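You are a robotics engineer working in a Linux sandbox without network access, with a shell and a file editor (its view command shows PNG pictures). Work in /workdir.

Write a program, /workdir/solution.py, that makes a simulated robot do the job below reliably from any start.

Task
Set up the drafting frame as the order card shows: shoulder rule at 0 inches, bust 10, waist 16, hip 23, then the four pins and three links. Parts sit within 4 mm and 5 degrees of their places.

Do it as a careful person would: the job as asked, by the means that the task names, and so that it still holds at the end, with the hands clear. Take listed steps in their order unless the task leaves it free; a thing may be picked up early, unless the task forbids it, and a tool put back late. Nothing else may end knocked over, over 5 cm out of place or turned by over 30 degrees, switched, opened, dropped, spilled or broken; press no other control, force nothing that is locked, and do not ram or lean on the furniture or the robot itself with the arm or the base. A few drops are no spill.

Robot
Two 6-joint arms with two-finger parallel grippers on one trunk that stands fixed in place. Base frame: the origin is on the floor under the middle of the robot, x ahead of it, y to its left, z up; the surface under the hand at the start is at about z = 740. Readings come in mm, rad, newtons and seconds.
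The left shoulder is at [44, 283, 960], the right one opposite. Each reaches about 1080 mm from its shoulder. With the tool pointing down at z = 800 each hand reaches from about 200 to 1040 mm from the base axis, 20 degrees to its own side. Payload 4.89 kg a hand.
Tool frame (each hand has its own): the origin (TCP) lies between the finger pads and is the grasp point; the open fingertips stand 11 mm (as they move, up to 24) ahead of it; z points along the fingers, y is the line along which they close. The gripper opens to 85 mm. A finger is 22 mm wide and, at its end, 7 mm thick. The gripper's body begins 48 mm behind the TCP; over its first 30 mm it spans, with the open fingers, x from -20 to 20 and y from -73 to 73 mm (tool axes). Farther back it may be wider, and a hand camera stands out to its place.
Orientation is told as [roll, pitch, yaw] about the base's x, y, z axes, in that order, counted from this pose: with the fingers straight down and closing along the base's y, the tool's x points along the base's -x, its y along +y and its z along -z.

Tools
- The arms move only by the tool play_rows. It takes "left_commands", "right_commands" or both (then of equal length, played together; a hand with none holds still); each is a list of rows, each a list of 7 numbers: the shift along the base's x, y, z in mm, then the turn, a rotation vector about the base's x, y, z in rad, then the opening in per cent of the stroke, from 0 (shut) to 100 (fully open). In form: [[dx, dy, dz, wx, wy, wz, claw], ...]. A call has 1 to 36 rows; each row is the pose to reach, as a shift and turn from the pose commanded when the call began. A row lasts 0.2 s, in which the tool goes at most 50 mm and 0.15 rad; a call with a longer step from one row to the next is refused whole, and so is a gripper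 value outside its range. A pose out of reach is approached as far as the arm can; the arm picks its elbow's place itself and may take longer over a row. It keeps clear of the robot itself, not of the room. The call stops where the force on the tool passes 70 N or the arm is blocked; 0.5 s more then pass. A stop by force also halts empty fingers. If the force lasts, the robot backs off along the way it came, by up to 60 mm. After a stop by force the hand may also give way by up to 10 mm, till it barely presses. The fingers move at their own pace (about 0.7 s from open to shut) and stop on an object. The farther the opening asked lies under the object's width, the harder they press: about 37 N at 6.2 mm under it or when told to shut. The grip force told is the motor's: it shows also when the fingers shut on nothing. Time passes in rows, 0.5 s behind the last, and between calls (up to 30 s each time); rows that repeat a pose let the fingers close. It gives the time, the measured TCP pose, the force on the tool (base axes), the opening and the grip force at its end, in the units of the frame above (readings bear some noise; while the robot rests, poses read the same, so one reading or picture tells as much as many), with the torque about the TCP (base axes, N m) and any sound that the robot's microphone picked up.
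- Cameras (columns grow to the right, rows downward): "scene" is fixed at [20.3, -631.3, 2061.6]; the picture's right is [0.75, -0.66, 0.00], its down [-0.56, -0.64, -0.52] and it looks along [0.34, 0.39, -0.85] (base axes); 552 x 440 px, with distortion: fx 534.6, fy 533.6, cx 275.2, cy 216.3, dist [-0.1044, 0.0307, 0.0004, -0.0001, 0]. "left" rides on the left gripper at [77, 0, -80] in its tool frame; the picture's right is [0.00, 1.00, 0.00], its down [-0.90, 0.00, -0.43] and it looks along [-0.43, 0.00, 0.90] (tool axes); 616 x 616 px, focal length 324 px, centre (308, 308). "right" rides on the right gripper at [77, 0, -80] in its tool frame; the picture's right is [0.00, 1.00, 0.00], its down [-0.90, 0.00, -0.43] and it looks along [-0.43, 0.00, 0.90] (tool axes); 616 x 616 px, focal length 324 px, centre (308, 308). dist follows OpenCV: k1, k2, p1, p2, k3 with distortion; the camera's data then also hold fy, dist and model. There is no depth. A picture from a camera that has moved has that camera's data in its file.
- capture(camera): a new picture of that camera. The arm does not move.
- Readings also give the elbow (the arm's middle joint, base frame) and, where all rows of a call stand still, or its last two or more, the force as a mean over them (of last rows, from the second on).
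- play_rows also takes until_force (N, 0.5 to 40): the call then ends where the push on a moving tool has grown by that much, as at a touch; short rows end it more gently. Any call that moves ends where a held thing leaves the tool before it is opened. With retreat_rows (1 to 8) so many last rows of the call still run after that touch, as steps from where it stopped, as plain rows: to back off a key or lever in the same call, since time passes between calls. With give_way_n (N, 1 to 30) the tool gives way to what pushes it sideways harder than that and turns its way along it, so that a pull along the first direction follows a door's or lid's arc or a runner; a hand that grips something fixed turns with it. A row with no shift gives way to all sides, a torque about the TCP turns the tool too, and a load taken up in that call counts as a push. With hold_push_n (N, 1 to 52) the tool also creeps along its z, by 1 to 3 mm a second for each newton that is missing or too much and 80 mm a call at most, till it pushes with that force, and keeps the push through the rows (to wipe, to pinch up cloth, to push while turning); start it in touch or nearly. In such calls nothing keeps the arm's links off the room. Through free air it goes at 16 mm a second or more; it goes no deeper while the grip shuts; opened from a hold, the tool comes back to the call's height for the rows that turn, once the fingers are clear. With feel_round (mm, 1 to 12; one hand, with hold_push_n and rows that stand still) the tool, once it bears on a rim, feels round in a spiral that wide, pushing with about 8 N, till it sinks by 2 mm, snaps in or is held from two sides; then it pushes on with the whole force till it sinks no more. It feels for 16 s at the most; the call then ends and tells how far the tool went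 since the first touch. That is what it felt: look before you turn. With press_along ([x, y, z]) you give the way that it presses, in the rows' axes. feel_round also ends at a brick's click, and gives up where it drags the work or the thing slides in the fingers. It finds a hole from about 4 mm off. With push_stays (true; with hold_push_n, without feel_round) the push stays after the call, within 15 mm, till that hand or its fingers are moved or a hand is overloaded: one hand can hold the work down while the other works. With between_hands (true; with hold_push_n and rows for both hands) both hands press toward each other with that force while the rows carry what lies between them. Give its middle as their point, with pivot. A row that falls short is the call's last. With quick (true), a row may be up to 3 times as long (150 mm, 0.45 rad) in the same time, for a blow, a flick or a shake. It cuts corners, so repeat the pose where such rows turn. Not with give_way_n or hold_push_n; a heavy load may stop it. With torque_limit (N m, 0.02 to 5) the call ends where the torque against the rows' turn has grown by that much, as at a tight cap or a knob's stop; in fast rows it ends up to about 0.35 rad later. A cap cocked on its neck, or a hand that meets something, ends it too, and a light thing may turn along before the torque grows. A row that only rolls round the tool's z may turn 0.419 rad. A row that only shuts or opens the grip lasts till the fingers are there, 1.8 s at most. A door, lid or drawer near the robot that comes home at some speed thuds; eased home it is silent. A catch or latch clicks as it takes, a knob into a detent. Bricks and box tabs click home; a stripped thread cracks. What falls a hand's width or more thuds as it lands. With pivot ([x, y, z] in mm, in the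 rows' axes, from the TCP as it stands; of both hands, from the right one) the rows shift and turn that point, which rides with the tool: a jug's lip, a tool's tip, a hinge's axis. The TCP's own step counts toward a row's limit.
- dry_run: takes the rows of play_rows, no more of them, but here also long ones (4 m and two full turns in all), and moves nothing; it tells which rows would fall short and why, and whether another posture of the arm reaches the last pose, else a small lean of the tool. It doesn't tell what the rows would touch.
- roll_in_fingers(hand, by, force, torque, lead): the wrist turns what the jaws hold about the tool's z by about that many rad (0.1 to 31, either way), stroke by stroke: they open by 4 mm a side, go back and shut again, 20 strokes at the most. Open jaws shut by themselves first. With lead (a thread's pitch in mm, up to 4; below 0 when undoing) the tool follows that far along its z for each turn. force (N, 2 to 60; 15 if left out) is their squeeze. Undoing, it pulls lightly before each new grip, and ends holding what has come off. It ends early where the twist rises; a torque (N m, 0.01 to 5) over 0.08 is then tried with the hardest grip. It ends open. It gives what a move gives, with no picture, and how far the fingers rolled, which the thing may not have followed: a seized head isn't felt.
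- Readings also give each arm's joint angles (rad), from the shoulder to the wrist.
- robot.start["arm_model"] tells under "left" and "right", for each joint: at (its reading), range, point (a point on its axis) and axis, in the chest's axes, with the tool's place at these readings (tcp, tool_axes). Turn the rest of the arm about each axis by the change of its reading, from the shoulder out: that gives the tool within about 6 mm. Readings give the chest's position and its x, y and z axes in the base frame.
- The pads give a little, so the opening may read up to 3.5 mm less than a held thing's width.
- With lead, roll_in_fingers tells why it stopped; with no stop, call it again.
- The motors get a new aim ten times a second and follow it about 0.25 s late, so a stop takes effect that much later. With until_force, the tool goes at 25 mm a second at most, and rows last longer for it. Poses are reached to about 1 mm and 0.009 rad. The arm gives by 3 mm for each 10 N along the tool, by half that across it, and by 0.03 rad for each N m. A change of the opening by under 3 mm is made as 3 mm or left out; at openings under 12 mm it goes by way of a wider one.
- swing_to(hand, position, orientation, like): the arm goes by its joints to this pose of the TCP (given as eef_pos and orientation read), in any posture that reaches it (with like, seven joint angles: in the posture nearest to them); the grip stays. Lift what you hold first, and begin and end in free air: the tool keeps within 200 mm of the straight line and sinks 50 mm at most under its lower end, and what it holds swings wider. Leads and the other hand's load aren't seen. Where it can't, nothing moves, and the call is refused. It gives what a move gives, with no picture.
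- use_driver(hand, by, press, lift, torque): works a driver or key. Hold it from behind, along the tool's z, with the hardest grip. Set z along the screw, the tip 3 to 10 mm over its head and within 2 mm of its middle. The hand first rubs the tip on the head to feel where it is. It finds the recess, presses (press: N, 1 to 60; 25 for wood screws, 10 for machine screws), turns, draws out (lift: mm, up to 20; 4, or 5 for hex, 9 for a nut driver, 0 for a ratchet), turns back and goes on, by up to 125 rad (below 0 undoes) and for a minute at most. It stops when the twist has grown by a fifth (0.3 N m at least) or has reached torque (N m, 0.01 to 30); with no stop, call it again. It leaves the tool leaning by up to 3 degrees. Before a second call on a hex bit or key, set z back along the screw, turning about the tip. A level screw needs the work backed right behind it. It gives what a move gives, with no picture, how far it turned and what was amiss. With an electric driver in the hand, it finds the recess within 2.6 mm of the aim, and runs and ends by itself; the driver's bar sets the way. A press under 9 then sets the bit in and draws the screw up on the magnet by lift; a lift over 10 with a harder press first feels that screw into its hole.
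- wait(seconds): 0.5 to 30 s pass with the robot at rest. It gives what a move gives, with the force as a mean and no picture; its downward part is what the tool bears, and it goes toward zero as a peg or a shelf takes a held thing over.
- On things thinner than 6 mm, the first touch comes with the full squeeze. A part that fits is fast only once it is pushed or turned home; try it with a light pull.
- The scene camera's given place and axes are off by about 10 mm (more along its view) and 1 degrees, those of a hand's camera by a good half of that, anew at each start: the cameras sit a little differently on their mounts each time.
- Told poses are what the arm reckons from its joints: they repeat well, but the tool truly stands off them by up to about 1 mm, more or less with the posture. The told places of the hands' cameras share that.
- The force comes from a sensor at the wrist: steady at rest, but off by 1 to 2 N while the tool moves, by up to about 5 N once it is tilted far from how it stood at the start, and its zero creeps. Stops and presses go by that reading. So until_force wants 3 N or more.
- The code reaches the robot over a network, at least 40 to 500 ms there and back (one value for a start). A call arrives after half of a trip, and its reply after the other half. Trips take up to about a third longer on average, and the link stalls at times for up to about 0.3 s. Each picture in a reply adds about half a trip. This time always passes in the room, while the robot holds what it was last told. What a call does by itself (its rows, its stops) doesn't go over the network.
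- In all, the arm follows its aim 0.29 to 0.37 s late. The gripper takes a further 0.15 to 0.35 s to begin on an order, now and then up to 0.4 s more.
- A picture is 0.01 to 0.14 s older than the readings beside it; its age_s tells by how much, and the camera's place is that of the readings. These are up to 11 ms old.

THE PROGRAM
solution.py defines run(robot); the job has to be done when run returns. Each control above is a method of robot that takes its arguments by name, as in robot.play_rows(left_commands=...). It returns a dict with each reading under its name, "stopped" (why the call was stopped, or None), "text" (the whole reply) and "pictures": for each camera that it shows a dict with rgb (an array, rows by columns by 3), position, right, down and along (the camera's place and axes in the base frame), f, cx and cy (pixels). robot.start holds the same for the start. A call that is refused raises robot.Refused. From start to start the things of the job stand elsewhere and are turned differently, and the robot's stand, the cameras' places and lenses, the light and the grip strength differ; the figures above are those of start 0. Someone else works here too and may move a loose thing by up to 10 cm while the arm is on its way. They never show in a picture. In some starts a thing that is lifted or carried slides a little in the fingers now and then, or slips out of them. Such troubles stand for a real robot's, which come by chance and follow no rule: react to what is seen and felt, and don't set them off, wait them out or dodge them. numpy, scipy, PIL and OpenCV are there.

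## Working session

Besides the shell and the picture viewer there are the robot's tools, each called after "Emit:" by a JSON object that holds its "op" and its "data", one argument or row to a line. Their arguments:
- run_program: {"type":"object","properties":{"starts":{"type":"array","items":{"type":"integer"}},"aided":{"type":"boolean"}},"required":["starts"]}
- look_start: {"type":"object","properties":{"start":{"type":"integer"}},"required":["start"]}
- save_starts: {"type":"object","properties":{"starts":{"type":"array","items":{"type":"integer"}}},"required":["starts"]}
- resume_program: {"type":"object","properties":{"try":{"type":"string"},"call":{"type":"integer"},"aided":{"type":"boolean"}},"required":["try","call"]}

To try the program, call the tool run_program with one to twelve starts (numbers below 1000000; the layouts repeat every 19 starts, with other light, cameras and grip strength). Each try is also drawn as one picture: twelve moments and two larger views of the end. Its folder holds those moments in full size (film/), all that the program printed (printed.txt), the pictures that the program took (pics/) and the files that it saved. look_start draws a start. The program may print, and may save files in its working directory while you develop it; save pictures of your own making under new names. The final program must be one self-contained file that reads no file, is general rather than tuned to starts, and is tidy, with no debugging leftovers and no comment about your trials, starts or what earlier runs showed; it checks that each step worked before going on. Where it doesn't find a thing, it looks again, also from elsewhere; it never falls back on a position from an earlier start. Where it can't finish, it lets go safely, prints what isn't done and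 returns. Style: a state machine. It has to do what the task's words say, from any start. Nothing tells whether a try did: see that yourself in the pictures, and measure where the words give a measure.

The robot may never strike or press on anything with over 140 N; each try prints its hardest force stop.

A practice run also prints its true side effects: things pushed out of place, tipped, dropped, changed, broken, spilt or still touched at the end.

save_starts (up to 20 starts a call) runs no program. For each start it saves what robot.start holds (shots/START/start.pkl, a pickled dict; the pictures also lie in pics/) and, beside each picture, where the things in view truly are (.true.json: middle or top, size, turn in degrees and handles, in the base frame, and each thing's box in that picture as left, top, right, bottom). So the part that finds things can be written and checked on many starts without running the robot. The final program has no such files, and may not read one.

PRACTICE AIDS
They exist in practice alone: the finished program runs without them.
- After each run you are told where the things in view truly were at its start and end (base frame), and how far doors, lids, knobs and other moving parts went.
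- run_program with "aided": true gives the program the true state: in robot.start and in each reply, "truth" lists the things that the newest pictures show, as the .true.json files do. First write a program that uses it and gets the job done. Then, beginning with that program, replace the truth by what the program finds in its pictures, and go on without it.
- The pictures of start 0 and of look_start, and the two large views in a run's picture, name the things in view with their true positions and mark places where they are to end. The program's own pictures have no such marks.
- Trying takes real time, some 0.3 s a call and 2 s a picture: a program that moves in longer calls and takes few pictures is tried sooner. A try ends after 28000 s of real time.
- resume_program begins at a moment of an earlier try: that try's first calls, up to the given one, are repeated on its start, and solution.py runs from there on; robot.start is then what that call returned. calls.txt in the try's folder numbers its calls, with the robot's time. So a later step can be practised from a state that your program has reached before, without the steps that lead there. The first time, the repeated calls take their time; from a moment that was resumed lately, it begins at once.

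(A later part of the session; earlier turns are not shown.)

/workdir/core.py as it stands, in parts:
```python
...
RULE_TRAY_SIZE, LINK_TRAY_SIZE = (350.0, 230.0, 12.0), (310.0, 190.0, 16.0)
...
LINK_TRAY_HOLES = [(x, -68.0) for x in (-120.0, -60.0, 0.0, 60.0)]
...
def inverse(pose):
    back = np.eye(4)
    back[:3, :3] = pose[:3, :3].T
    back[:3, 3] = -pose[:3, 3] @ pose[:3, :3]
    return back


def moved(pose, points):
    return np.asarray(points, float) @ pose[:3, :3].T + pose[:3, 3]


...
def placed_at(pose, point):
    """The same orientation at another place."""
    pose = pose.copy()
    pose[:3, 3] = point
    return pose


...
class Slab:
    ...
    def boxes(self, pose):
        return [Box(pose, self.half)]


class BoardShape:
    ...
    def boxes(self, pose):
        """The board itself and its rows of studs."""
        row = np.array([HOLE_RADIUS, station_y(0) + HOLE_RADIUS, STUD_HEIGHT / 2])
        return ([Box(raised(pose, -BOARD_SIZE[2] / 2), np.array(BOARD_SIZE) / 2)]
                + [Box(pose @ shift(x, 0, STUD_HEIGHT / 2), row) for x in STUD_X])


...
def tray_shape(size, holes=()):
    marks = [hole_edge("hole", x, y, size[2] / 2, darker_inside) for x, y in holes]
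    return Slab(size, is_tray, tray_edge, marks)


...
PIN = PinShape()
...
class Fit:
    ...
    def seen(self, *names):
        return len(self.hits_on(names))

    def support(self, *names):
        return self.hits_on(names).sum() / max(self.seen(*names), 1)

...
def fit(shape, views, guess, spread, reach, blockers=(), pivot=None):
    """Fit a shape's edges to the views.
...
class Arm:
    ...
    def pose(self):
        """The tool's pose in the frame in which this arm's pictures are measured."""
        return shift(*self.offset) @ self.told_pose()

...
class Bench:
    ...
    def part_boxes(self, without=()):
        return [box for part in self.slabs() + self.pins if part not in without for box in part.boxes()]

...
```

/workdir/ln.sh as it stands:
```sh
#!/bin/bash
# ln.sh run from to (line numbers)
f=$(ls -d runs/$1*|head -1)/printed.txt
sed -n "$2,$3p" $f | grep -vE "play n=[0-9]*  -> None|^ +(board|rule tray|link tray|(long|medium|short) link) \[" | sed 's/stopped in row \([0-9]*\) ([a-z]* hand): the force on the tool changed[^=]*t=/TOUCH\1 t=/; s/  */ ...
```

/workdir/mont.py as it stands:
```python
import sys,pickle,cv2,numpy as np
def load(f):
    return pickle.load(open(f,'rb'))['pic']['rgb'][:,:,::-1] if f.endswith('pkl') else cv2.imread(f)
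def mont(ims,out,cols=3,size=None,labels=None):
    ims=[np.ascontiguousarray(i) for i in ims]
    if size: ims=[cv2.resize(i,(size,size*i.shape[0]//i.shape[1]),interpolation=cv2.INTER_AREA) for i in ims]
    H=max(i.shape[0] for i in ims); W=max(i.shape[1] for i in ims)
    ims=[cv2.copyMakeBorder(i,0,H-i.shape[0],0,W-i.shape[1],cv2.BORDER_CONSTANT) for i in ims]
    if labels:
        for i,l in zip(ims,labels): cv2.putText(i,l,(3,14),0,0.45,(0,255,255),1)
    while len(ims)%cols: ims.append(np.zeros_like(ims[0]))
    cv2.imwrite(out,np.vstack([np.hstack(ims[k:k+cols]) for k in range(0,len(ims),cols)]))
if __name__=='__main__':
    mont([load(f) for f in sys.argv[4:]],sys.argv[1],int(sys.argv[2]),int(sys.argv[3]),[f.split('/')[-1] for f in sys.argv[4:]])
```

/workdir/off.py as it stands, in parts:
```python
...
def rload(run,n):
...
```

```bash
cd /workdir && sed -n 1,400p src/b_vision.py
```

```text
# ------------------------------------------------------------------ colours

def chroma(rgb):
    """Red and blue against green, as log ratios, which light and shade leave alone."""
    logs = np.log(np.asarray(rgb, np.float32) + 6)
    return logs[..., 0] - logs[..., 1], logs[..., 2] - logs[..., 1]


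def unglared(rgb):
    """Colours without most of the white that glare adds to a glossy part."""
    white = rgb.min(axis=-1, keepdims=True)
    return rgb - np.clip(white - 45, 0, 0.6 * white)


def is_cloth(rgb):
    red, blue = chroma(rgb)
    return ramp(red, 0.25, 0.4) * ramp(blue, -0.05, 0.05) * ramp(red - blue, 0.05, 0.2)


def is_wood(rgb):
    red, blue = chroma(rgb)
    return ramp(red - blue, 0.2, 0.35) * ramp(blue, -0.08, -0.18) * ramp(blue, -1.1, -0.85)


def is_green(rgb):
    red, blue = chroma(unglared(rgb))
    return ramp(red, -0.25, -0.45) * ramp(blue, -0.1, -0.25)


def is_blue(rgb):
    red, blue = chroma(unglared(rgb))
    return ramp(red, -0.2, -0.35) * ramp(blue, 0.1, 0.25)


def is_yellow(rgb):
    red, blue = chroma(unglared(rgb))
    return ramp(blue, -0.55, -0.85) * ramp(red, -0.15, -0.02) * ramp(red + 0.35 * blue, 0.04, -0.06)


def is_brass(rgb):
    red, blue = chroma(rgb)
    return np.maximum(ramp(blue, -0.65, -0.95) * ramp(red, -0.15, 0.0) * ramp(red, 0.75, 0.6), is_yellow(rgb))


def is_glare(rgb):
    """Bright, and white or pale yellow."""
    red, blue = chroma(rgb)
    return ramp(rgb[..., 1], 170, 200) * ramp(red, 0.16, 0.11) * ramp(red - blue, -0.02, 0.0)


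def is_grey(rgb):
    red, blue = chroma(rgb)
    return ramp(np.abs(red) + np.abs(blue), 0.4, 0.25)


def is_white(image):
    """Grey and brighter than the rest of the picture's grey."""
    grey, light = is_grey(image), image.min(axis=-1)
    usual = np.median(light[(grey > 0.5) & (light >= np.median(light))], overwrite_input=True)
    return grey * ramp(light / np.nan_to_num(usual, nan=255.0), 0.5, 1.5)


def is_dark(image):
    """Grey and much darker than the picture as a whole."""
    red = image[..., 0]
    return is_grey(image) * ramp(red / max(np.percentile(red, 70), 1.0), 0.72, 0.52)


def is_tray(image):
    """Anything that is not the bare table."""
    return np.maximum(1 - is_grey(image), is_dark(image))


# An edge test takes the colours just inside and just outside an edge and tells how well they fit.

def brighter_inside(inner, outer):
    return ramp((inner.min(axis=-1) + 10) / (outer.min(axis=-1) + 10), 1.02, 1.15)


def darker_inside(inner, outer):
    return ramp((outer.max(axis=-1) + 10) / (inner.max(axis=-1) + 10), 1.05, 1.25)


def link_edge(inner, outer):
    return darker_inside(inner, outer) * (0.3 + 0.7 * is_grey(inner))


def slot_edge(inner, outer):
    return is_grey(outer)


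def any_edge(inner, outer):
    return np.ones(inner.shape[:-1])


def cloth_edge(inner, outer):
    return is_wood(outer) * (1 - 0.9 * is_wood(inner))


def pin_edge(inner, outer):
    """Brass looks yellow, but nearly black in the hand's shade and white where it glares."""
    shade = ramp((outer.max(axis=-1) + 10) / (inner.max(axis=-1) + 10), 1.3, 2.2) * (inner[..., 0] > inner[..., 2])
    yellower = ramp(chroma(outer)[1] - chroma(inner)[1], 0.2, 0.5) * (inner[..., 0] > inner[..., 1])
    glare = is_glare(inner) * (1 - is_glare(outer))
    return np.maximum(is_brass(inner), 0.6 * np.max([shade, yellower, glare], axis=0)) * (1 - 0.7 * is_brass(outer))


def tray_edge(inner, outer):
    return is_grey(outer) * (1 - is_grey(inner))


def rule_edge(colour, inner, outer):
    """Where glare has washed the colour out, brightness still counts for a little."""
    washed = ramp(inner.min(axis=-1), 150, 190) * brighter_inside(inner, outer)
    return np.maximum(colour(inner), 0.3 * washed) * (1 - 0.8 * colour(outer))


# ------------------------------------------------------------------ pictures

class View:
    """A picture with its camera's pose and a mask of the hand that carries the camera."""

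    def __init__(self, picture, gap):
        self.image = cv2.GaussianBlur(picture["rgb"].astype(np.float32), (0, 0), 0.7)
        axes = np.column_stack([picture["right"], picture["down"], picture["along"]])
        self.told = shift(*picture["position"])
        self.told[:3, :3] = Rotation.from_matrix(axes).as_matrix()
        self.focal = picture["f"]
        self.centre = np.array([picture["cx"], picture["cy"]]) - 0.5
        self.gap = gap
        self.remount(np.eye(4), margin=40)

    def remount(self, correction, margin=4):
        """Correct the told camera pose, and mask the hand with a margin in pixels."""
        self.pose = self.told @ correction
        self.eye = place_of(self.pose)
        self.tool = self.told @ inverse(CAMERA_MOUNT)
        hand = np.zeros(self.image.shape[:2], np.uint8)
        for corners, _ in hand_solids(self.gap):
            hand |= self.outline(moved(self.tool, corners.reshape(-1, 3)))
        self.open = 1 - cv2.dilate(hand, np.ones((2 * margin + 1,) * 2, np.uint8))
        self.open[:3] = self.open[-3:] = self.open[:, :3] = self.open[:, -3:] = 0

    def project(self, points):
        """The pixels of points, and their depths."""
        local = (points - self.eye) @ self.pose[:3, :3]
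        depth = local[..., 2]
        pixels = local[..., :2] / np.maximum(depth, 1.0)[..., None] * self.focal + self.centre
        return np.clip(pixels, -2e4, 2e4), depth

    def outline(self, corners):
        """A mask of the pixels that a convex solid covers."""
        mask = np.zeros(self.image.shape[:2], np.uint8)
        pixels, depth = self.project(corners)
        if depth.min() > 8:
            cv2.fillConvexPoly(mask, cv2.convexHull(pixels.round().astype(np.int32)), 1)
        return mask

    def on_level(self, pixels, height, pose=None):
        """Where the rays through pixels meet a level plane."""
        pose = self.pose if pose is None else pose
        flat = (np.asarray(pixels, float) - self.centre) / self.focal
        rays = np.concatenate([flat, np.ones_like(flat[..., :1])], axis=-1) @ pose[:3, :3].T
        return pose[:3, 3] + rays * ((height - pose[2, 3]) / rays[..., 2])[..., None]

    def sees(self, points):
        pixels, depth = self.project(points)
        return (depth > 10) & (sampled(self.open, pixels[None], cv2.INTER_NEAREST)[0] > 0)


def sampled(image, pixels, how=cv2.INTER_LINEAR):
    return cv2.remap(image, pixels.astype(np.float32), None, how)


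def disc(size):
    return cv2.getStructuringElement(cv2.MORPH_ELLIPSE, (size, size))


def along_sight(view, pose, rise):
    """A pose that is so much higher and looks the same in a view."""
    sight = view.eye - place_of(pose)
    return shift(*(sight * rise / sight[2])) @ pose


class Chart:
    """A level rectangle of the table, on which pictures are laid flat; rows run along x."""

    def __init__(self, centre, half, step):
        self.step = step
        self.corner = np.asarray(centre, float) - (half[0], half[1], 0)
        rows, columns = np.meshgrid(np.arange(int(2 * half[0] / step)),
                                    np.arange(int(2 * half[1] / step)), indexing="ij")
        self.points = self.point(rows, columns)

    def point(self, row, column):
        return self.corner + self.step * np.stack([row, column, 0 * row], axis=-1)

    def lay(self, view, image):
        pixels, depth = view.project(self.points)
        seen = (sampled(view.open, pixels, cv2.INTER_NEAREST) > 0) & (depth > 10)
        return sampled(image, pixels), seen

    def merge(self, views, colour):
        """The mean of a colour test over the views, and where any of them looked."""
        total = count = 0.0
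        for view in views:
            value, seen = self.lay(view, colour(view.image).astype(np.float32))
            total, count = total + value * seen, count + seen
        return (total / np.maximum(count, 1)).astype(np.float32), (count > 0).astype(np.float32)


def find_rectangles(chart, value, seen, size, angles, count=1, band=9.0, coverage=0.8):
    """Places where a rectangle of this size stands out in a chart: (score, pose), best first."""
    length, width, rim = (max(1, int(round(mm / chart.step))) for mm in (size[0], size[1], band))
    layers = np.dstack([value * seen, seen]).astype(np.float32)
    side = int(np.hypot(*value.shape)) + 1
    middle = (np.array(value.shape[::-1]) - 1) / 2
    found = []
    for angle in angles:
        cos, sin = np.cos(angle), np.sin(angle)
        to_chart = np.array([[cos, sin, 0.0], [-sin, cos, 0.0]])
        to_chart[:, 2] = middle - to_chart[:, :2] @ (side / 2, side / 2)
        turned = cv2.warpAffine(layers, to_chart, (side, side),
                                flags=cv2.INTER_LINEAR | cv2.WARP_INVERSE_MAP)
        inside, flank, cap = (cv2.blur(turned, box, borderType=cv2.BORDER_CONSTANT)
                              for box in ((width - 1, length - 1), (rim, length), (width, rim)))
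        flanks = sum(np.roll(flank, way * ((width + rim) // 2 + 1), axis=1) for way in (-1, 1))
        caps = sum(np.roll(cap, way * ((length + rim) // 2 + 1), axis=0) for way in (-1, 1))
        means = [sums[..., 0] / np.maximum(sums[..., 1], 0.1) for sums in (inside, flanks, caps)]
        score = (means[0] - (means[1] + means[2]) / 2) * ramp(inside[..., 1], 0.1, coverage)
        for _ in range(count):
            _, best, _, (column, row) = cv2.minMaxLoc(score)
            x, y = to_chart @ (column, row, 1)
            found.append((best, shift(*chart.point(y, x)) @ spin("z", angle)))
            score[max(row - length // 2, 0):row + length // 2,
                  max(column - width // 2, 0):column + width // 2 + 1] = 0
    kept = []
    for score, pose in sorted(found, key=lambda item: -item[0]):
        offsets = [np.abs(place_of(inverse(other) @ pose)[:2]) for _, other in kept]
        if len(kept) < count and all((offset > (size[0] / 2, 0.75 * size[1])).any() for offset in offsets):
            kept.append((score, pose))
    return kept


# ------------------------------------------------------------------ camera calibration

def cloth_matches(views, chart, half, search):
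    """Pixel pairs (view, pixel, other view, pixel) that show the same spot of the cloth."""
    maps = []
    for view in views:
        image, seen = chart.lay(view, cv2.GaussianBlur(view.image, (0, 0), 0.8 * chart.step))
        cloth = cv2.morphologyEx((is_cloth(image) > 0.5).astype(np.uint8), cv2.MORPH_CLOSE,
                                 np.ones((int(32 / chart.step) | 1,) * 2, np.uint8))
        usable = cv2.erode(cloth * seen, np.ones((2 * half + 1,) * 2, np.uint8), borderValue=0)
        light = np.log(image[..., 1] + 10)
        light -= cv2.GaussianBlur(light, (0, 0), 6 / chart.step)
        maps.append((cv2.GaussianBlur(light, (0, 0), 0.8 / chart.step), usable))
    wide = half + search
    spots = itertools.product(*(range(wide, n - wide, int(26 / chart.step)) for n in chart.points.shape[:2]))
    pairs = []
    for (row, column), (a, b) in itertools.product(spots, itertools.combinations(range(len(views)), 2)):
        if not (maps[a][1][row, column] and maps[b][1][row, column]):
            continue
        patch = maps[a][0][row - half:row + half + 1, column - half:column + half + 1]
        window = maps[b][0][row - wide:row + wide + 1, column - wide:column + wide + 1]
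        match = cv2.matchTemplate(window, patch, cv2.TM_CCOEFF_NORMED)
        _, best, _, (j, i) = cv2.minMaxLoc(match)
        if best < 0.6 or not (0 < i < 2 * search and 0 < j < 2 * search):
            continue
        top = match[i - 1:i + 2, j - 1:j + 2].astype(float)
        slope = np.array([top[2, 1] - top[0, 1], top[1, 2] - top[1, 0]]) / 2
        mixed = (top[2, 2] + top[0, 0] - top[0, 2] - top[2, 0]) / 4
        curve = [[top[2, 1] + top[0, 1] - 2 * best, mixed], [mixed, top[1, 2] + top[1, 0] - 2 * best]]
        fine = np.clip(-np.linalg.lstsq(curve, slope, rcond=None)[0], -1, 1)
        other = chart.point(row + i - search + fine[0], column + j - search + fine[1])
        pairs.append((a, *views[a].project(chart.points[row, column])[0], b, *views[b].project(other)[0]))
    return np.array(pairs).reshape(-1, 6)


def calibrate(views, spot):
    """How a hand's camera really sits, from views of the cloth around a spot.

    Returns the correction of its told pose, the cloth's height and the error left in mm.
    """
    unknowns = np.array([0, 0, 0, 0, 0, 0, spot[2]], float)

    def mismatch(values, pairs):
        ends = np.zeros((2, len(pairs), 3))
        for number, view in enumerate(views):
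            pose = view.told @ twist(values[:6])
            for end in (0, 1):
                own = pairs[:, 3 * end] == number
                ends[end, own] = view.on_level(pairs[own, 3 * end + 1:3 * end + 3], values[6], pose)
        return (ends[0] - ends[1])[:, :2].ravel()

    for step, half, search in ((1.5, 16, 22), (0.7, 20, 6), (0.5, 24, 3)):
        pairs = cloth_matches(views, Chart((*spot[:2], unknowns[6]), (200, 220), step), half, search)
        if len(pairs) < 40:
            return np.eye(4), spot[2], np.inf
        for scale in (6 * step, 2 * step, 0.5 * step):
            unknowns = least_squares(mismatch, unknowns, loss="cauchy", f_scale=scale, args=(pairs,),
                                     x_scale=[1, 1, 1, 0.005, 0.005, 0.005, 1]).x
        for view in views:
            view.remount(twist(unknowns[:6]))
    error = np.median(np.hypot(*mismatch(unknowns, pairs).reshape(-1, 2).T))
    return twist(unknowns[:6]), unknowns[6], error


# ------------------------------------------------------------------ shapes and their outlines

Edge = namedtuple("Edge", "name points tangents outward test")
ENDS = ("near end", "far end")


def flat_edge(name, points, outward, height, test):
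    """An edge in a plane of constant z, from its points and outward directions in that plane."""
    points, outward = np.asarray(points, float), np.asarray(outward, float)
    outward = np.column_stack([np.broadcast_to(outward, points.shape), np.zeros(len(points))])
    return Edge(name, np.column_stack([points, np.full(len(points), height)]),
                np.cross([0, 0, 1], outward), outward, test)


def line_edge(name, start, end, outward, height, test, spacing=3.0):
    count = max(int(np.hypot(end[0] - start[0], end[1] - start[1]) / spacing), 2)
    return flat_edge(name, np.linspace(start, end, count), outward, height, test)


def hole_edge(name, x, y, height, test, stretch=0.0):
    angles = (np.arange(14) + 0.25) * 2 * np.pi / 14
    outward = np.column_stack([np.cos(angles), np.sin(angles)])
    points = (x, y) + HOLE_RADIUS * outward + np.sign(outward) * (stretch, 0)
    return flat_edge(name, points, outward, height, test)


class Slab:
    """A flat part, its origin in its middle, with marks such as holes on its top."""

    enough = 0.5

    def __init__(self, size, colour, test, marks, corner=3.5, use_foot=True):
        self.half = np.array(size) / 2
        self.colour, self.marks, self.use_foot = colour, marks, use_foot
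        x, y, z = self.half
        self.rims = []
        for way in (-1, 1):
            self.rims += [
                line_edge("side", (corner - x, way * y), (x - corner, way * y), (0, way), z, test),
                line_edge(ENDS[way > 0], (way * x, corner - y), (way * x, y - corner), (way, 0), z, test, y / 9)]

    def edges(self, view, pose):
        """The edges that the view shows: the foot of a rim where its wall faces the camera."""
        eye = moved(inverse(pose), view.eye)
        shown = list(self.marks)
        for rim in self.rims:
            facing = unit(eye - rim.points[0]) @ rim.outward[0]
            if facing < 0.02:
                shown.append(rim)
            elif self.use_foot:
                shown.append(rim._replace(points=rim.points * (1, 1, -1)))
        return shown

    def evidence(self, found):
        """How well a fit is borne out: by the sides, and by the ends and holes in view."""
        shares = [found.support(*names) for names in (["side"], ["hole"], ENDS) if found.seen(*names) > 5]
        return (min(shares) + np.mean(shares)) / 2 if len(shares) > 1 else 0.0

    def boxes(self, pose):
        return [Box(pose, self.half)]


class BoardShape:
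    """The drafting board, its origin in the middle of its top: the scale strip and the cloth."""

    def __init__(self, ticks):
        (near, far), (right, left) = SCALE_X, SCALE_Y
        self.marks = [line_edge("scale", (far, right + 2), (far, left - 2), (1, 0), 0, brighter_inside),
                      line_edge("cloth", (CLOTH_X[0], CLOTH_Y[0]), (CLOTH_X[0], CLOTH_Y[1]), (-1, 0), 0, cloth_edge)]
        for way, scale_y, cloth_y in zip((-1, 1), SCALE_Y, CLOTH_Y):
            self.marks += [
                line_edge("end", (near + 2, scale_y), (far - 2, scale_y), (0, way), 0, brighter_inside, 1.0),
                line_edge("cloth", (CLOTH_X[0], cloth_y), (CLOTH_X[1] - 15, cloth_y), (0, way), 0, cloth_edge)]
            if ticks:
                points = [(far - back, station_y(inch) + 0.7 * way)
                          for inch in range(24) for back in (0.9, 1.5, 2.1, 2.7)]
                self.marks.append(flat_edge("ticks", points, (0, way), 0, darker_inside))

    def edges(self, view, pose):
        return self.marks

    def boxes(self, pose):
        """The board itself and its rows of studs."""
        row = np.array([HOLE_RADIUS, station_y(0) + HOLE_RADIUS, STUD_HEIGHT / 2])
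        return ([Box(raised(pose, -BOARD_SIZE[2] / 2), np.array(BOARD_SIZE) / 2)]
                + [Box(pose @ shift(x, 0, STUD_HEIGHT / 2), row) for x in STUD_X])


class PinShape:
    """A pin, its origin in the middle of its collar and its z along its long end."""
```

```bash
cd /workdir && n=$(grep -n "view 83 " runs/011_start32/printed.txt | cut -d: -f1); W=170 ./ln.sh 011_start32 $((n-12)) $((n+12)); python3 show.py 011_start32 2 600 83 84
```

```text
APPROACH hip pin t=359
 [view 81 right]
 refit pin [757.4 -700.4 748.4] r[0.6 90 -80.2] collar:46/0.96 inner:34/0.82 shaft:14/1.00 tip:7/1.00 T [758, -708, 748] turn -171.0 tilt 90
GRASP hip pin t=366
 play n=11 {'until_force': 6} -> None t=371 tcp [759.8 -713.9 767.5] err [0.1 -0.2 -0.2] [1 5 -5] F [0.3 -0.1 0.9] gap 31.9
 [view 82 right]
 held [0.1 0 0.1] r[0.3 0 0.2] | world [757.7 -700.6 775 ] r[178.3 -89.9 -79.1] | collar:26/1.00 inner:41/0.98 shaft:14/1.00 tip:9/1.00 1/0.99 T [758, -708, 774] turn -17
CARRY hip pin t=375
ALIGN hip pin t=384
 [view 83 right]
 held [0.2 -0.1 0.1] r[0.2 -0.1 0.2] | world [766.1 -622.1 783 ] r[0 -0.2 -101.4] | collar:26/1.00 inner:41/1.00 shaft:14/1.00 tip:9/1.00 1/1.00 T [766, -622, 790] turn -
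 site [-1.3 -1 0.1] r[0 0 0] far end:13/0.92 hole:23/0.26 side:127/0.43
 misfit [1.26 5.66] [-1 0.8 5.7] r[0 -0.2 -0.1]
 [view 84 right]
 held [0.2 -0.1 0.1] r[0.2 -0.2 0.2] | world [765.5 -623 776.8] r[0 -0.3 -101.3] | collar:27/1.00 inner:41/1.00 shaft:14/1.00 tip:9/1.00 1/1.00 T [765, -623, 784] turn -7
 site EXC far end:12/1.00 hole:20/0.25 side:127/0.33
hip pin: the link tray is not where it was
RECOVER hip pin t=385
 play n=26 {'until_force': 5} -> TOUCH8 t=397 tcp [759.9 -713.5 769.7] err [0.3 0.3 78 ] [1 2 -5] F [0.3 -0.1 2.1] gap 16.0
FIND hip pin t=402
 [view 85 right]
```

```bash
cd /workdir && sed -n 400,600p src/b_vision.py
```

```text
    enough = 0.42

    def __init__(self):
        angles = np.arange(36) * np.pi / 18
        self.around = np.column_stack([np.cos(angles), np.sin(angles)])
        profiles = (((-PIN_SHORT, 1.5), (2 - PIN_SHORT, 3), (-PIN_COLLAR, 3)),
                    ((-PIN_COLLAR, PIN_RADIUS), (PIN_COLLAR, PIN_RADIUS)),
                    ((PIN_COLLAR, 3), (PIN_LONG - 4.5, 3), (PIN_LONG, 1)))
        self.solids = [np.array([(*(radius * way), z) for z, radius in profile for way in self.around])
                       for profile in profiles]

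    def hulls(self, view, pose):
        """For each of its three pieces, the corners of the outline: (points, pixels)."""
        hulls = []
        for points in self.solids:
            pixels = view.project(moved(pose, points))[0].astype(np.float32)
            order = cv2.convexHull(pixels, returnPoints=False).ravel()
            hulls.append((points[order], pixels[order]))
        return hulls

    def edges(self, view, pose):
        """Its outline, and within that the collar's rim and the shaft on the camera's side."""
        if view.project(place_of(pose))[1] < PIN_LONG + 10:
            return []
        hulls = self.hulls(view, pose)
        eye = moved(inverse(pose), view.eye)
        front = 2 if eye[2] > 0 else 0

        def beside(points, pieces):
            return np.array([all(cv2.pointPolygonTest(hulls[n][1], (float(u), float(v)), True) < -1.5 for n in pieces)
                             for u, v in view.project(moved(pose, points))[0]], bool)

        shown = []
        for piece, (corners, pixels) in enumerate(hulls):
            spans = np.roll(corners, -1, axis=0) - corners
            lengths = np.linalg.norm(np.roll(pixels, -1, axis=0) - pixels, axis=1)
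            along = np.interp(np.arange(0.5, lengths.sum(), 2.0), np.r_[0, lengths.cumsum()],
                              np.arange(len(corners) + 1))
            index = np.minimum(along.astype(int), len(corners) - 1)
            points = corners[index] + spans[index] * (along - index)[:, None]
            outward = unit(np.cross(spans[index], points - eye))
            outward *= np.sign(np.sum(outward * (points - corners.mean(axis=0)), axis=1))[:, None]
            free = beside(points, {0, 1, 2} - {piece})
            tip = (piece != 1) & (np.hypot(points[:, 0], points[:, 1]) < 2.8)
            for name, chosen, test in (("collar" if piece == 1 else "shaft", free & ~tip, pin_edge),
                                       ("tip", free & tip, pin_edge),
                                       ("inner", ~free & (piece == front), any_edge)):
                shown.append(Edge(name, points[chosen], unit(spans[index])[chosen], outward[chosen], test))
        rim = flat_edge("inner", PIN_RADIUS * self.around, self.around, np.sign(eye[2]) * PIN_COLLAR, any_edge)
        chosen = (np.sum(unit(eye - rim.points) * rim.outward, axis=1) > 0.25) & beside(rim.points, [front])
        return shown + [Edge("inner", rim.points[chosen], rim.tangents[chosen], rim.outward[chosen], any_edge)]

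    def evidence(self, found):
        shares = [found.support(name) for name in ("collar", "shaft", "tip", "inner") if found.seen(name) > 3]
        return np.mean(shares) if len(shares) > 1 else 0.0

    def boxes(self, pose):
        return [Box(pose, np.array([PIN_RADIUS, PIN_RADIUS, PIN_COLLAR])),
                Box(pose @ shift(z=(PIN_LONG - PIN_SHORT) / 2), np.array([3, 3, (PIN_LONG + PIN_SHORT) / 2]))]


def rule_shape(colour):
    holes = [hole_edge("hole", x, 0, RULE_SIZE[2] / 2, darker_inside)
             for x in (*RULE_STUD_HOLES, *RULE_PIN_HOLES.values())]
    test = brighter_inside if colour is is_white else functools.partial(rule_edge, colour)
    return Slab(RULE_SIZE, colour, test, holes, use_foot=False)


def link_shape(span):
    slots = [hole_edge(end, way * span / 2, 0, LINK_HEIGHT / 2, slot_edge, stretch=3.0)
             for way, end in zip((-1, 1), ENDS)]
    return Slab((span + 2 * LINK_OVERHANG, LINK_WIDTH, LINK_HEIGHT), is_dark, link_edge, slots, corner=5.0)


def tray_shape(size, holes=()):
    marks = [hole_edge("hole", x, y, size[2] / 2, darker_inside) for x, y in holes]
    return Slab(size, is_tray, tray_edge, marks)


RULE_COLOURS = {"shoulder": is_white, "bust": is_yellow, "waist": is_green, "hip": is_blue}
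PIN = PinShape()
ROUGH_BOARD, BOARD = BoardShape(ticks=False), BoardShape(ticks=True)
RULE_TRAY, LINK_TRAY = tray_shape(RULE_TRAY_SIZE), tray_shape(LINK_TRAY_SIZE, LINK_TRAY_HOLES)


# ------------------------------------------------------------------ fitting shapes to pictures

Traces = namedtuple("Traces", "names points normals targets found scale")


def trace_edges(shape, pose, view, reach, blockers):
    """Look across each visible edge point, up to reach mm, for the edge in the picture."""
    edges = [edge for edge in shape.edges(view, pose) if len(edge.points)]
    if not edges:
        return None
    owner = np.concatenate([np.full(len(edge.points), n) for n, edge in enumerate(edges)])
    points = moved(pose, np.vstack([edge.points for edge in edges]))
    visible = view.sees(points) & ~hidden_by(blockers, view.eye, points)
    if visible.sum() < 4:
        return None
    owner, points = owner[visible], points[visible]
    pixels, depth = view.project(points)
    along, out = (view.project(points + 0.2 * np.vstack(ways)[visible] @ pose[:3, :3].T)[0] - pixels
                  for ways in ([edge.tangents for edge in edges], [edge.outward for edge in edges]))
    normals = unit(along[:, ::-1] * (1, -1))
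    normals *= np.where(np.sum(normals * out, axis=1) < 0, -1, 1)[:, None]
    scale = view.focal / depth
    limit = np.clip(reach * scale, 2.0, 45.0)[:, None]
    steps = np.arange(-2 * int(limit.max()) - 7, 2 * int(limit.max()) + 8) / 2
    colours = sampled(view.image, pixels[:, None] + steps[None, :, None] * normals[:, None])
    change = np.linalg.norm(colours[:, 6:-2] - colours[:, 2:-6], axis=-1)
    inner, outer, steps = colours[:, :-8], colours[:, 8:], steps[4:-4]
    fitting = np.zeros(change.shape)
    for number in np.unique(owner):
        fitting[owner == number] = edges[number].test(inner[owner == number], outer[owner == number])
    contrast = change / (np.linalg.norm(inner + outer, axis=-1) / 2 + 40)
    peak = np.zeros(change.shape, bool)
    peak[:, 1:-1] = (change[:, 1:-1] >= change[:, :-2]) & (change[:, 1:-1] > change[:, 2:])
    usable = peak & (contrast > 0.05) & (fitting > 0.1) & (np.abs(steps) <= limit)
    merit = usable * np.sqrt(contrast) * fitting * np.exp(-0.7 * (steps / limit) ** 2)
    best, each = np.clip(merit.argmax(axis=1), 1, len(steps) - 2), np.arange(len(points))
    before, top, after = (change[each, best + k] for k in (-1, 0, 1))
    offset = steps[best] + np.clip(0.25 * (before - after) / np.minimum(before - 2 * top + after, -1e-6), -1, 1)
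    names = np.array([edge.name for edge in edges])[owner]
    return Traces(names, moved(inverse(pose), points), normals, pixels + offset[:, None] * normals,
                  merit.max(axis=1) > 0, scale)


def edge_errors(traces, pose, view):
    pixels, depth = view.project(moved(pose, traces.points))
    return np.sum(traces.normals * (pixels - traces.targets), axis=1), pixels, depth


class Fit:
    """A fitted pose, with the name of each edge point in view and whether the pictures bear it out."""

    def __init__(self, pose, names, hits):
        self.pose, self.names, self.hits = pose, names, hits

    def hits_on(self, names):
        return self.hits[np.isin(self.names, names)] if names else self.hits

    def seen(self, *names):
        return len(self.hits_on(names))

    def support(self, *names):
        return self.hits_on(names).sum() / max(self.seen(*names), 1)

    def merit(self):
        return int(self.hits.sum() - (~self.hits).sum())


def fit(shape, views, guess, spread, reach, blockers=(), pivot=None):
    """Fit a shape's edges to the views.

    spread: how far off the guess may be, along and about the axes of the pivot frame.
    reach: how far off the edges may lie at first.
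    """
    pivot = guess if pivot is None else pivot
    within = inverse(pivot) @ guess
    pose, step, stiffness = guess, np.zeros(6), 1 / np.square(spread)
    reaches = [reach * 0.55 ** k for k in range(8) if reach * 0.55 ** k > 1.0] + [1.0, 1.0]
    for reach in reaches:
        traced = [(view, traces) for view in views
                  for traces in [trace_edges(shape, pose, view, reach, blockers)] if traces]
        for share in (1.5, 0.9, 0.6):
            normal, gradient = np.diag(stiffness), stiffness * step
            for view, traces in traced:
                error, pixels, depth = edge_errors(traces, pose, view)
                cut = share * np.maximum(reach * traces.scale, 2.5)
                weight = traces.found * np.clip(1 - (error / cut) ** 2, 0, 1) ** 2
                inward = -np.sum(traces.normals * (pixels - view.centre), axis=1)
                pull = np.column_stack([view.focal * traces.normals, inward]) / depth[:, None]
                pull = pull @ view.pose[:3, :3].T @ pivot[:3, :3]
                lever = moved(inverse(pivot) @ pose, traces.points) - step[:3]
                rows = np.hstack([pull, np.cross(lever, pull)])
                normal = normal + rows.T @ (rows * weight[:, None])
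                gradient = gradient + rows.T @ (weight * error)
            step = step - np.linalg.solve(normal, gradient)
            pose = pivot @ twist(step) @ within
    names, hits = [np.array([], str)], [np.array([], bool)]
    for view, traces in traced:
        names.append(traces.names)
        hits.append(traces.found & (np.abs(edge_errors(traces, pose, view)[0]) < np.maximum(0.6 * traces.scale, 1.1)))
    return Fit(pose, np.concatenate(names), np.concatenate(hits))
```

View /workdir/tmp/m.png

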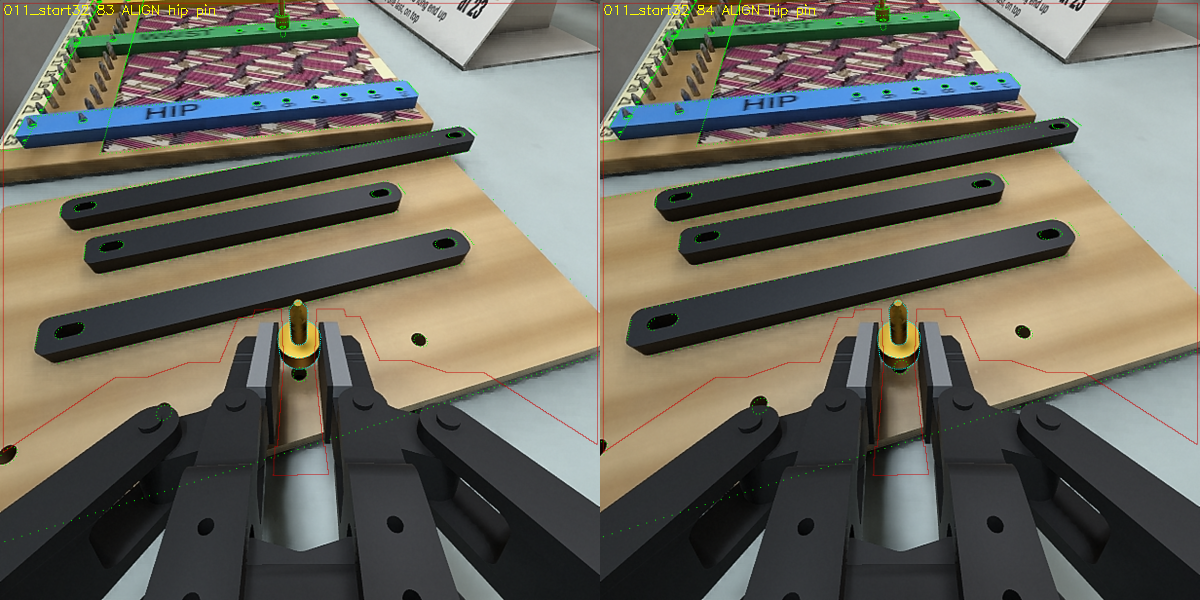

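```bash
cd /workdir && cat crop.py | head -40; OV=1 python3 crop.py 011_start32 2 500 80 790,-625,756 83 84
```

```text
# crop.py run cols size half_mm x,y,z n...  : crops around a world point; env OV=1 draws known things
import sys,os
from off import *
p=np.array(list(map(float,sys.argv[5].split(',')))); ims=[]; S=int(sys.argv[3])
for n in sys.argv[6:]:
    run=sys.argv[1]
    if ':' in n: run,n=n.split(':')
    v=rload(run,int(n)); c,d=v.project(p); r=float(sys.argv[4])*v.focal/d; k=S/(2*r)
    M=np.array([[k,0,S/2-k*c[0]],[0,k,S/2-k*c[1]]]); im=cv2.warpAffine(np.ascontiguousarray(v.rgb[:,:,::-1]),M,(S,S),flags=cv2.INTER_CUBIC)
    if os.environ.get('OV'):
        L=[(t.shape,t.pose) for t in v.B.things() if t.pose is not None]
        if v.d['held'] is not None: L.append((shape_of(v.B,v.d['part']),v.d['tool']@v.d['held']))
        for s,q in L:
            for e in s.edges(v,q):
                if len(e.points):
                    for u in v.project(moved(q,e.points))[0]: cv2.circle(im,tuple(int(x) for x in np.clip(M@(*u,1),-1e4,1e4)),1,(0,255,0),-1)
    cv2.putText(im,'%s %s %s'%(run[-7:],n,v.d['state']),(3,14),0,.45,(0,255,255),1); ims.append(im)
mont(ims,'tmp/m.png',int(sys.argv[2]))
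```

View /workdir/tmp/m.png

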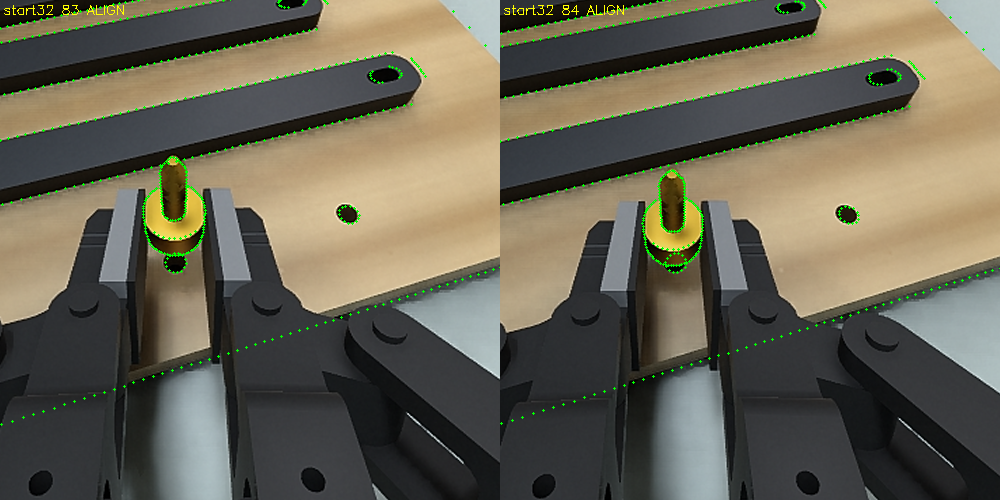

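```bash
cd /workdir && cat off.py | head -60; cat > t35.py <<'E'
import sys,glob,re
from off import *
import core
for run in sorted(glob.glob('runs/00[79]*')+glob.glob('runs/01[014]*')):
    for f in sorted(glob.glob(run+'/v*.pkl')):
        d=pickle.load(open(f,'rb'))
        if d['state'] in('ALIGN','VERIFY') and d['part']=='pin' and d['target'] is not None:
            tray=[p for n,p,_ in d['things'] if n=='link tray'][0]
            if tray is None: continue
            if min(np.linalg.norm(moved(tray,(x,y,13.5))-d['target'][:3,3]) for x,y in LINK_TRAY_HOLES)>6: continue
            v=rload(run[5:],int(f[-7:-4])); B=v.B; out=[]
            bl=B.part_boxes()+(PIN.boxes(d['tool']@d['held']) if d['held'] is not None else [])
            pt=d['target'][:3,3]-(0,0,14)
            for k in (1,4):
                s=tray_shape(LINK_TRAY_SIZE,LINK_TRAY_HOLES*k)
                F=fit(s,[v],tray,(2,2,.7,.003,.003,.006),6,bl,pivot=placed_at(tray,pt))
                out.append('%s %.2f hole %d/%.2f'%(np.round(moved(F.pose@inverse(tray),pt)-pt,1),F.support(),F.seen('hole'),F.support('hole')))
            print(run[5:],f[-7:-4],d['state'],' | '.join(out))
E
python3 t35.py
```

```text
import pickle,json,glob,cv2,numpy as np,time
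import core as C
from core import *
from mont import mont
np.set_printoptions(suppress=True,linewidth=200,precision=2)
HE=pickle.load(open('tmp/he0.pkl','rb'))
def vload(f,side,corr=True):
    d=pickle.load(open(f,'rb')); v=View(d['pic'],d['r'].get(side+'_finger_gap',85.)); v.rgb=d['pic']['rgb']
    if corr: v.remount(twist(HE[side][:6]))
    return v
def draw(view,shape,pose,im=None,k=1,col=(0,255,0)):
    if im is None: im=cv2.resize(np.ascontiguousarray(view.image.astype(np.uint8)[:,:,::-1]),None,fx=k,fy=k,interpolation=cv2.INTER_CUBIC)
    for e in shape.edges(view,pose):
        if len(e.points)==0: continue
        px,d=view.project(moved(pose,e.points))
        for (u,v),dd in zip(px,d):
            if dd>10: cv2.circle(im,(int(round((u+.5)*k-.5)),int(round((v+.5)*k-.5))),0,col,-1)
    return im
def pp(p): return '%s rpy %s'%(np.round(p[:3,3],1),np.round(Rotation.from_matrix(p[:3,:3]).as_euler('xyz',degrees=True),2))
def rload(run,n):
    if not run.startswith('runs'): run=sorted(glob.glob('runs/%s*'%run))[0]
    d=pickle.load(open('%s/v%03d.pkl'%(run,n),'rb')); pic=dict(d['pic']); pic['rgb']=cv2.imdecode(pic['jpg'],1)
    v=View(pic,d['gap']); v.told=d['told']; v.remount(d['corr']); v.d=d; v.rgb=pic['rgb']
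    B=Bench(); named={t.name:t for t in B.things()}
    for name,pose,placed in d['things']:
        if name=='pin': t=Thing('pin','pin',PIN); B.pins.append(t)
        else: t=named[name]
        t.pose,t.placed=pose,placed
    v.B=B
    return v
def shape_of(B,name): return PIN if name=='pin' else next(t.shape for t in B.things() if t.name==name)
007_start1 110 ALIGN [ 0.2 -0.1 -0.1] 1.00 hole 33/1.00 | [ 0.2 -0.1 -0. ] 1.00 hole 132/1.00
007_start1 111 ALIGN [ 0.2  0.1 -0.2] 0.98 hole 31/0.94 | [ 0.1  0.1 -0.3] 0.96 hole 120/0.93
007_start1 113 VERIFY [ 0.7  0.2 -0.2] 0.97 hole 28/1.00 | [ 0.7  0.3 -0.3] 0.99 hole 112/1.00
009_start10 082 ALIGN [-0.3  1.8 -0.6] 0.86 hole 28/0.64 | [-0.8  1.8 -1.5] 0.96 hole 116/0.97
009_start10 083 ALIGN [-0.4  1.7 -0.6] 0.86 hole 31/0.81 | [-0.2  0.8 -0.5] 0.88 hole 124/1.00
009_start10 085 VERIFY [ 0.1  1.5 -0.3] 0.97 hole 18/1.00 | [-0.2  1.5 -0.8] 0.99 hole 76/1.00
009_start3 066 ALIGN [-0.5  0.  -0.4] 0.99 hole 35/1.00 | [-0.5 -0.1 -0.4] 0.99 hole 140/1.00
009_start3 067 ALIGN [-0.4  0.2 -0.3] 0.98 hole 29/0.97 | [-0.4  0.1 -0.3] 0.99 hole 116/1.00
009_start3 069 VERIFY [-0.5  1.9 -0.1] 0.67 hole 28/0.25 | [-0.6  0.2  0.2] 0.82 hole 112/1.00
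009_start3 070 VERIFY [-0.4  0.1 -0.1] 1.00 hole 14/1.00 | [-0.4  0.1  0. ] 1.00 hole 56/1.00
009_start7 068 ALIGN [0.5 0.1 0.2] 0.98 hole 17/1.00 | [0.6 0.  0.4] 0.99 hole 68/1.00
009_start7 069 ALIGN [ 0.1  0.2 -0.1] 0.98 hole 14/1.00 | [ 0.1  0.1 -0.1] 0.99 hole 56/1.00
009_start7 071 VERIFY [0.3 0.2 0.1] 0.99 hole 28/1.00 | [0.2 0.2 0.2] 0.99 hole 112/1.00
009_start8 069 ALIGN [ 0.2  0.  -0. ] 1.00 hole 19/1.00 | [0.3 0.  0.1] 1.00 hole 76/1.00
009_start8 070 ALIGN [-0.1 -0.   0. ] 0.98 hole 14/1.00 | [-0.  -0.   0.1] 0.99 hole 56/1.00
009_start8 072 VERIFY [-0.2  0.2 -0.1] 1.00 hole 14/1.00 | [-0.2  0.2 -0.1] 1.00 hole 56/1.00
010_start11 078 ALIGN [-0.1 -0.2  0. ] 0.87 hole 47/1.00 | [-0.1 -0.3  0. ] 0.94 hole 188/1.00
010_start11 080 VERIFY [ 0.   1.5 -0.4] 0.77 hole 14/0.29 | [0.2 1.1 0.2] 0.94 hole 56/1.00
010_start11 081 VERIFY [0.1 0.3 0.1] 1.00 hole 42/1.00 | [0.1 0.3 0.2] 1.00 hole 168/1.00
010_start12 077 ALIGN [0.  2.4 0.2] 0.70 hole 28/0.29 | [-0.   0.4  0.4] 0.81 hole 128/1.00
010_start12 078 ALIGN [0.2 2.2 0.3] 0.65 hole 32/0.25 | [-0.1  0.6  0.2] 0.88 hole 128/1.00
010_start12 080 VERIFY [-0.4  2.3 -0.1] 0.75 hole 24/0.38 | [-0.8  2.  -0.6] 0.78 hole 96/1.00
010_start12 089 ALIGN [-0.1  0.4  0.6] 0.92 hole 18/1.00 | [-0.   0.3  0.8] 0.92 hole 72/0.94
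010_start12 091 VERIFY [-0.4  0.7  0.1] 0.98 hole 16/1.00 | [-0.4  0.7  0.1] 0.99 hole 64/1.00
010_start13 071 ALIGN [-0.5 -0.   0.1] 0.78 hole 19/1.00 | [-0.4 -0.1  0.1] 0.83 hole 76/1.00
010_start13 072 ALIGN [-0.4  0.2  0. ] 0.76 hole 14/1.00 | [-0.3  0.1 -0.1] 0.82 hole 56/1.00
010_start13 074 VERIFY [ 0.2  0.7 -0.3] 0.80 hole 14/0.43 | [-0.5 -0.  -0.1] 0.80 hole 56/1.00
010_start14 064 ALIGN [0.1 0.1 0.3] 1.00 hole 4/1.00 | [0.2 0.  0.3] 1.00 hole 20/1.00
010_start14 065 ALIGN [-0.1  0.  -0.1] 1.00 hole 0/0.00 | [-0.1  0.  -0.1] 1.00 hole 0/0.00
010_start14 067 VERIFY [-0.3  0.1 -0.1] 1.00 hole 9/1.00 | [-0.3  0.1 -0. ] 1.00 hole 40/1.00
010_start14 076 ALIGN [ 0.1 -0.   0.2] 0.99 hole 32/0.97 | [ 0.2 -0.   0.4] 0.98 hole 128/0.97
010_start14 077 ALIGN [-0.2  0.2  0.2] 1.00 hole 28/1.00 | [-0.1  0.2  0.3] 1.00 hole 112/1.00
010_start14 079 VERIFY [-0.4  0.1  0.1] 0.98 hole 39/1.00 | [-0.3  0.1  0.1] 0.99 hole 156/1.00
010_start16 072 ALIGN [ 0.  -0.4 -0.5] 0.86 hole 33/1.00 | [ 0.1 -0.5 -0.5] 0.95 hole 136/1.00
010_start16 073 ALIGN [-0.1 -0.5 -0.2] 0.78 hole 28/1.00 | [-0.1 -0.6 -0.2] 0.90 hole 112/1.00
010_start16 075 VERIFY [-0.   1.2 -0.3] 0.78 hole 14/0.29 | [-0.2  0.8  0.2] 0.86 hole 56/1.00
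010_start16 076 VERIFY [ 0.  -0.4  0.1] 1.00 hole 14/1.00 | [ 0.  -0.4  0.2] 1.00 hole 56/1.00
010_start17 070 ALIGN [-0.3  0.9 -0.2] 0.96 hole 47/1.00 | [-0.2  0.6 -0.1] 0.97 hole 188/1.00
010_start17 071 ALIGN [-0.8  2.2 -0.2] 0.77 hole 42/0.62 | [-0.2  0.6 -0.1] 0.94 hole 184/1.00
010_start17 072 ALIGN [-0.2  1.   0.1] 0.90 hole 47/1.00 | [-0.2  0.9  0.2] 0.96 hole 188/1.00
010_start17 073 ALIGN [-0.4  0.8 -0.1] 0.85 hole 47/1.00 | [-0.3  0.6  0. ] 0.93 hole 188/1.00
010_start17 075 VERIFY [-1.   0.8 -0.1] 0.93 hole 14/1.00 | [-0.9  0.8 -0.1] 0.95 hole 56/1.00
010_start18 068 ALIGN [-0.5  0.6 -0.9] 0.69 hole 32/0.56 | [-0.3  0.1 -0.2] 1.00 hole 128/1.00
010_start18 070 VERIFY [-0.2  1.6  0.1] 0.86 hole 16/0.75 | [-0.5  1.5  0.2] 0.94 hole 60/1.00
010_start18 071 VERIFY [ 0.1  0.  -0. ] 1.00 hole 14/1.00 | [0.1 0.  0. ] 1.00 hole 56/1.00
011_start22 076 ALIGN [-0.6  0.6  0. ] 0.97 hole 16/0.88 | [-0.6  0.6  0.1] 0.93 hole 64/0.88
011_start22 078 VERIFY [-0.7  0.7  0.2] 1.00 hole 14/1.00 | [-0.7  0.7  0.2] 1.00 hole 56/1.00
011_start30 081 ALIGN [0.7 0.7 0.6] 0.82 hole 45/0.98 | [0.7 0.7 0.6] 0.92 hole 180/0.98
011_start30 082 ALIGN [0.6 0.9 0.7] 0.85 hole 44/0.98 | [0.6 0.8 0.8] 0.93 hole 176/0.98
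011_start30 084 VERIFY [0.7 0.9 0.4] 0.82 hole 12/1.00 | [0.7 0.9 0.5] 0.89 hole 44/1.00
011_start31 070 ALIGN [ 0.2  0.3 -0.4] 0.66 hole 35/0.43 | [ 0.2 -0.4 -0.2] 0.84 hole 144/1.00
011_start31 072 VERIFY [ 0.4  1.2 -0.2] 0.81 hole 14/0.43 | [0.2 0.6 0.1] 0.74 hole 56/1.00
011_start31 081 ALIGN [ 0.3 -0.3 -0. ] 1.00 hole 20/1.00 | [ 0.3 -0.3  0. ] 1.00 hole 80/1.00
011_start31 082 ALIGN [ 0.4 -0.4 -0.1] 0.93 hole 17/0.82 | [ 0.4 -0.4 -0. ] 0.88 hole 68/0.82
011_start31 084 VERIFY [ 0.4 -0.2 -0.2] 1.00 hole 12/1.00 | [ 0.5 -0.2 -0. ] 0.99 hole 48/1.00
011_start32 083 ALIGN [-0.7  1.4  0.1] 0.44 hole 23/0.26 | [-0.5  0.7 -0.1] 0.71 hole 104/1.00
011_start32 084 ALIGN [-1.4  2.6 -0.4] 0.42 hole 19/0.32 | [-0.6  0.8 -0.4] 0.69 hole 92/1.00
011_start35 069 ALIGN [ 0.4 -0.   0. ] 0.81 hole 28/1.00 | [ 0.4 -0.1  0. ] 0.93 hole 112/1.00
011_start35 070 ALIGN [0.3 0.  0.2] 0.85 hole 30/1.00 | [ 0.4 -0.1  0.2] 0.93 hole 124/0.97
011_start35 072 VERIFY [0.5 0.3 0.2] 0.70 hole 0/0.00 | [0.5 0.3 0.2] 0.70 hole 0/0.00
011_start36 068 ALIGN [-0.2  0.4 -0.1] 0.92 hole 48/1.00 | [-0.2  0.3 -0.1] 0.97 hole 192/1.00
011_start36 070 VERIFY [-0.1  0.5  0. ] 0.95 hole 9/1.00 | [-0.2  0.5  0.1] 0.97 hole 36/1.00
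011_start41 076 ALIGN [-0.3  0.4 -0. ] 0.85 hole 14/1.00 | [-0.4  0.4  0. ] 0.92 hole 56/1.00
011_start41 077 ALIGN [-0.5  0.5  0. ] 0.89 hole 14/1.00 | [-0.5  0.5  0.1] 0.93 hole 56/1.00
011_start41 079 VERIFY [-0.6  0.6  0. ] 0.73 hole 14/1.00 | [-0.6  0.6 -0. ] 0.84 hole 56/1.00
011_start48 086 ALIGN [ 0.6 -0.2  0.1] 1.00 hole 21/1.00 | [ 0.6 -0.2  0.1] 1.00 hole 84/1.00
011_start48 087 ALIGN [ 0.1 -0.   0. ] 1.00 hole 14/1.00 | [ 0.2 -0.1  0. ] 0.96 hole 60/0.93
011_start48 089 VERIFY [ 0.1 -0.2  0. ] 1.00 hole 14/1.00 | [ 0.2 -0.2  0.1] 1.00 hole 56/1.00
011_start50 064 ALIGN [ 0.4  0.2 -0.3] 0.66 hole 34/0.38 | [ 0.2 -0.5 -0.2] 0.83 hole 144/1.00
011_start50 065 ALIGN [ 0.3  1.7 -0. ] 0.65 hole 28/0.21 | [-0.1 -0.3 -0.1] 0.75 hole 120/0.93
011_start50 066 ALIGN [ 0.6  0.3 -0.1] 0.69 hole 34/0.41 | [ 0.2 -0.5 -0.1] 0.82 hole 136/1.00
011_start50 067 ALIGN [1.  0.7 0.1] 0.67 hole 32/0.34 | [ 0.2 -0.6 -0. ] 0.80 hole 128/1.00
011_start50 069 VERIFY [ 0.3  1.1 -0.1] 0.69 hole 14/0.43 | [-0.2 -0.3 -0.3] 0.69 hole 56/1.00
011_start50 080 ALIGN [ 0.3 -0.3 -0.4] 1.00 hole 7/1.00 | [ 0.4 -0.4 -0.3] 1.00 hole 28/1.00
011_start50 082 VERIFY [ 0.2 -0.3 -0.3] 0.96 hole 0/0.00 | [ 0.2 -0.3 -0.3] 0.96 hole 0/0.00
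014_start20 074 ALIGN [ 0.3 -0.8  0.2] 0.80 hole 32/0.53 | [ 0.5 -0.8  0.5] 0.65 hole 132/0.52
014_start20 075 ALIGN [-0.2 -0.7 -0.1] 0.83 hole 28/0.50 | [-0.3 -0.6 -0.1] 0.66 hole 112/0.50
014_start20 077 VERIFY [ 0.1 -0.7  0.2] 0.83 hole 37/0.62 | [ 0.1 -0.7  0.3] 0.72 hole 148/0.62
```

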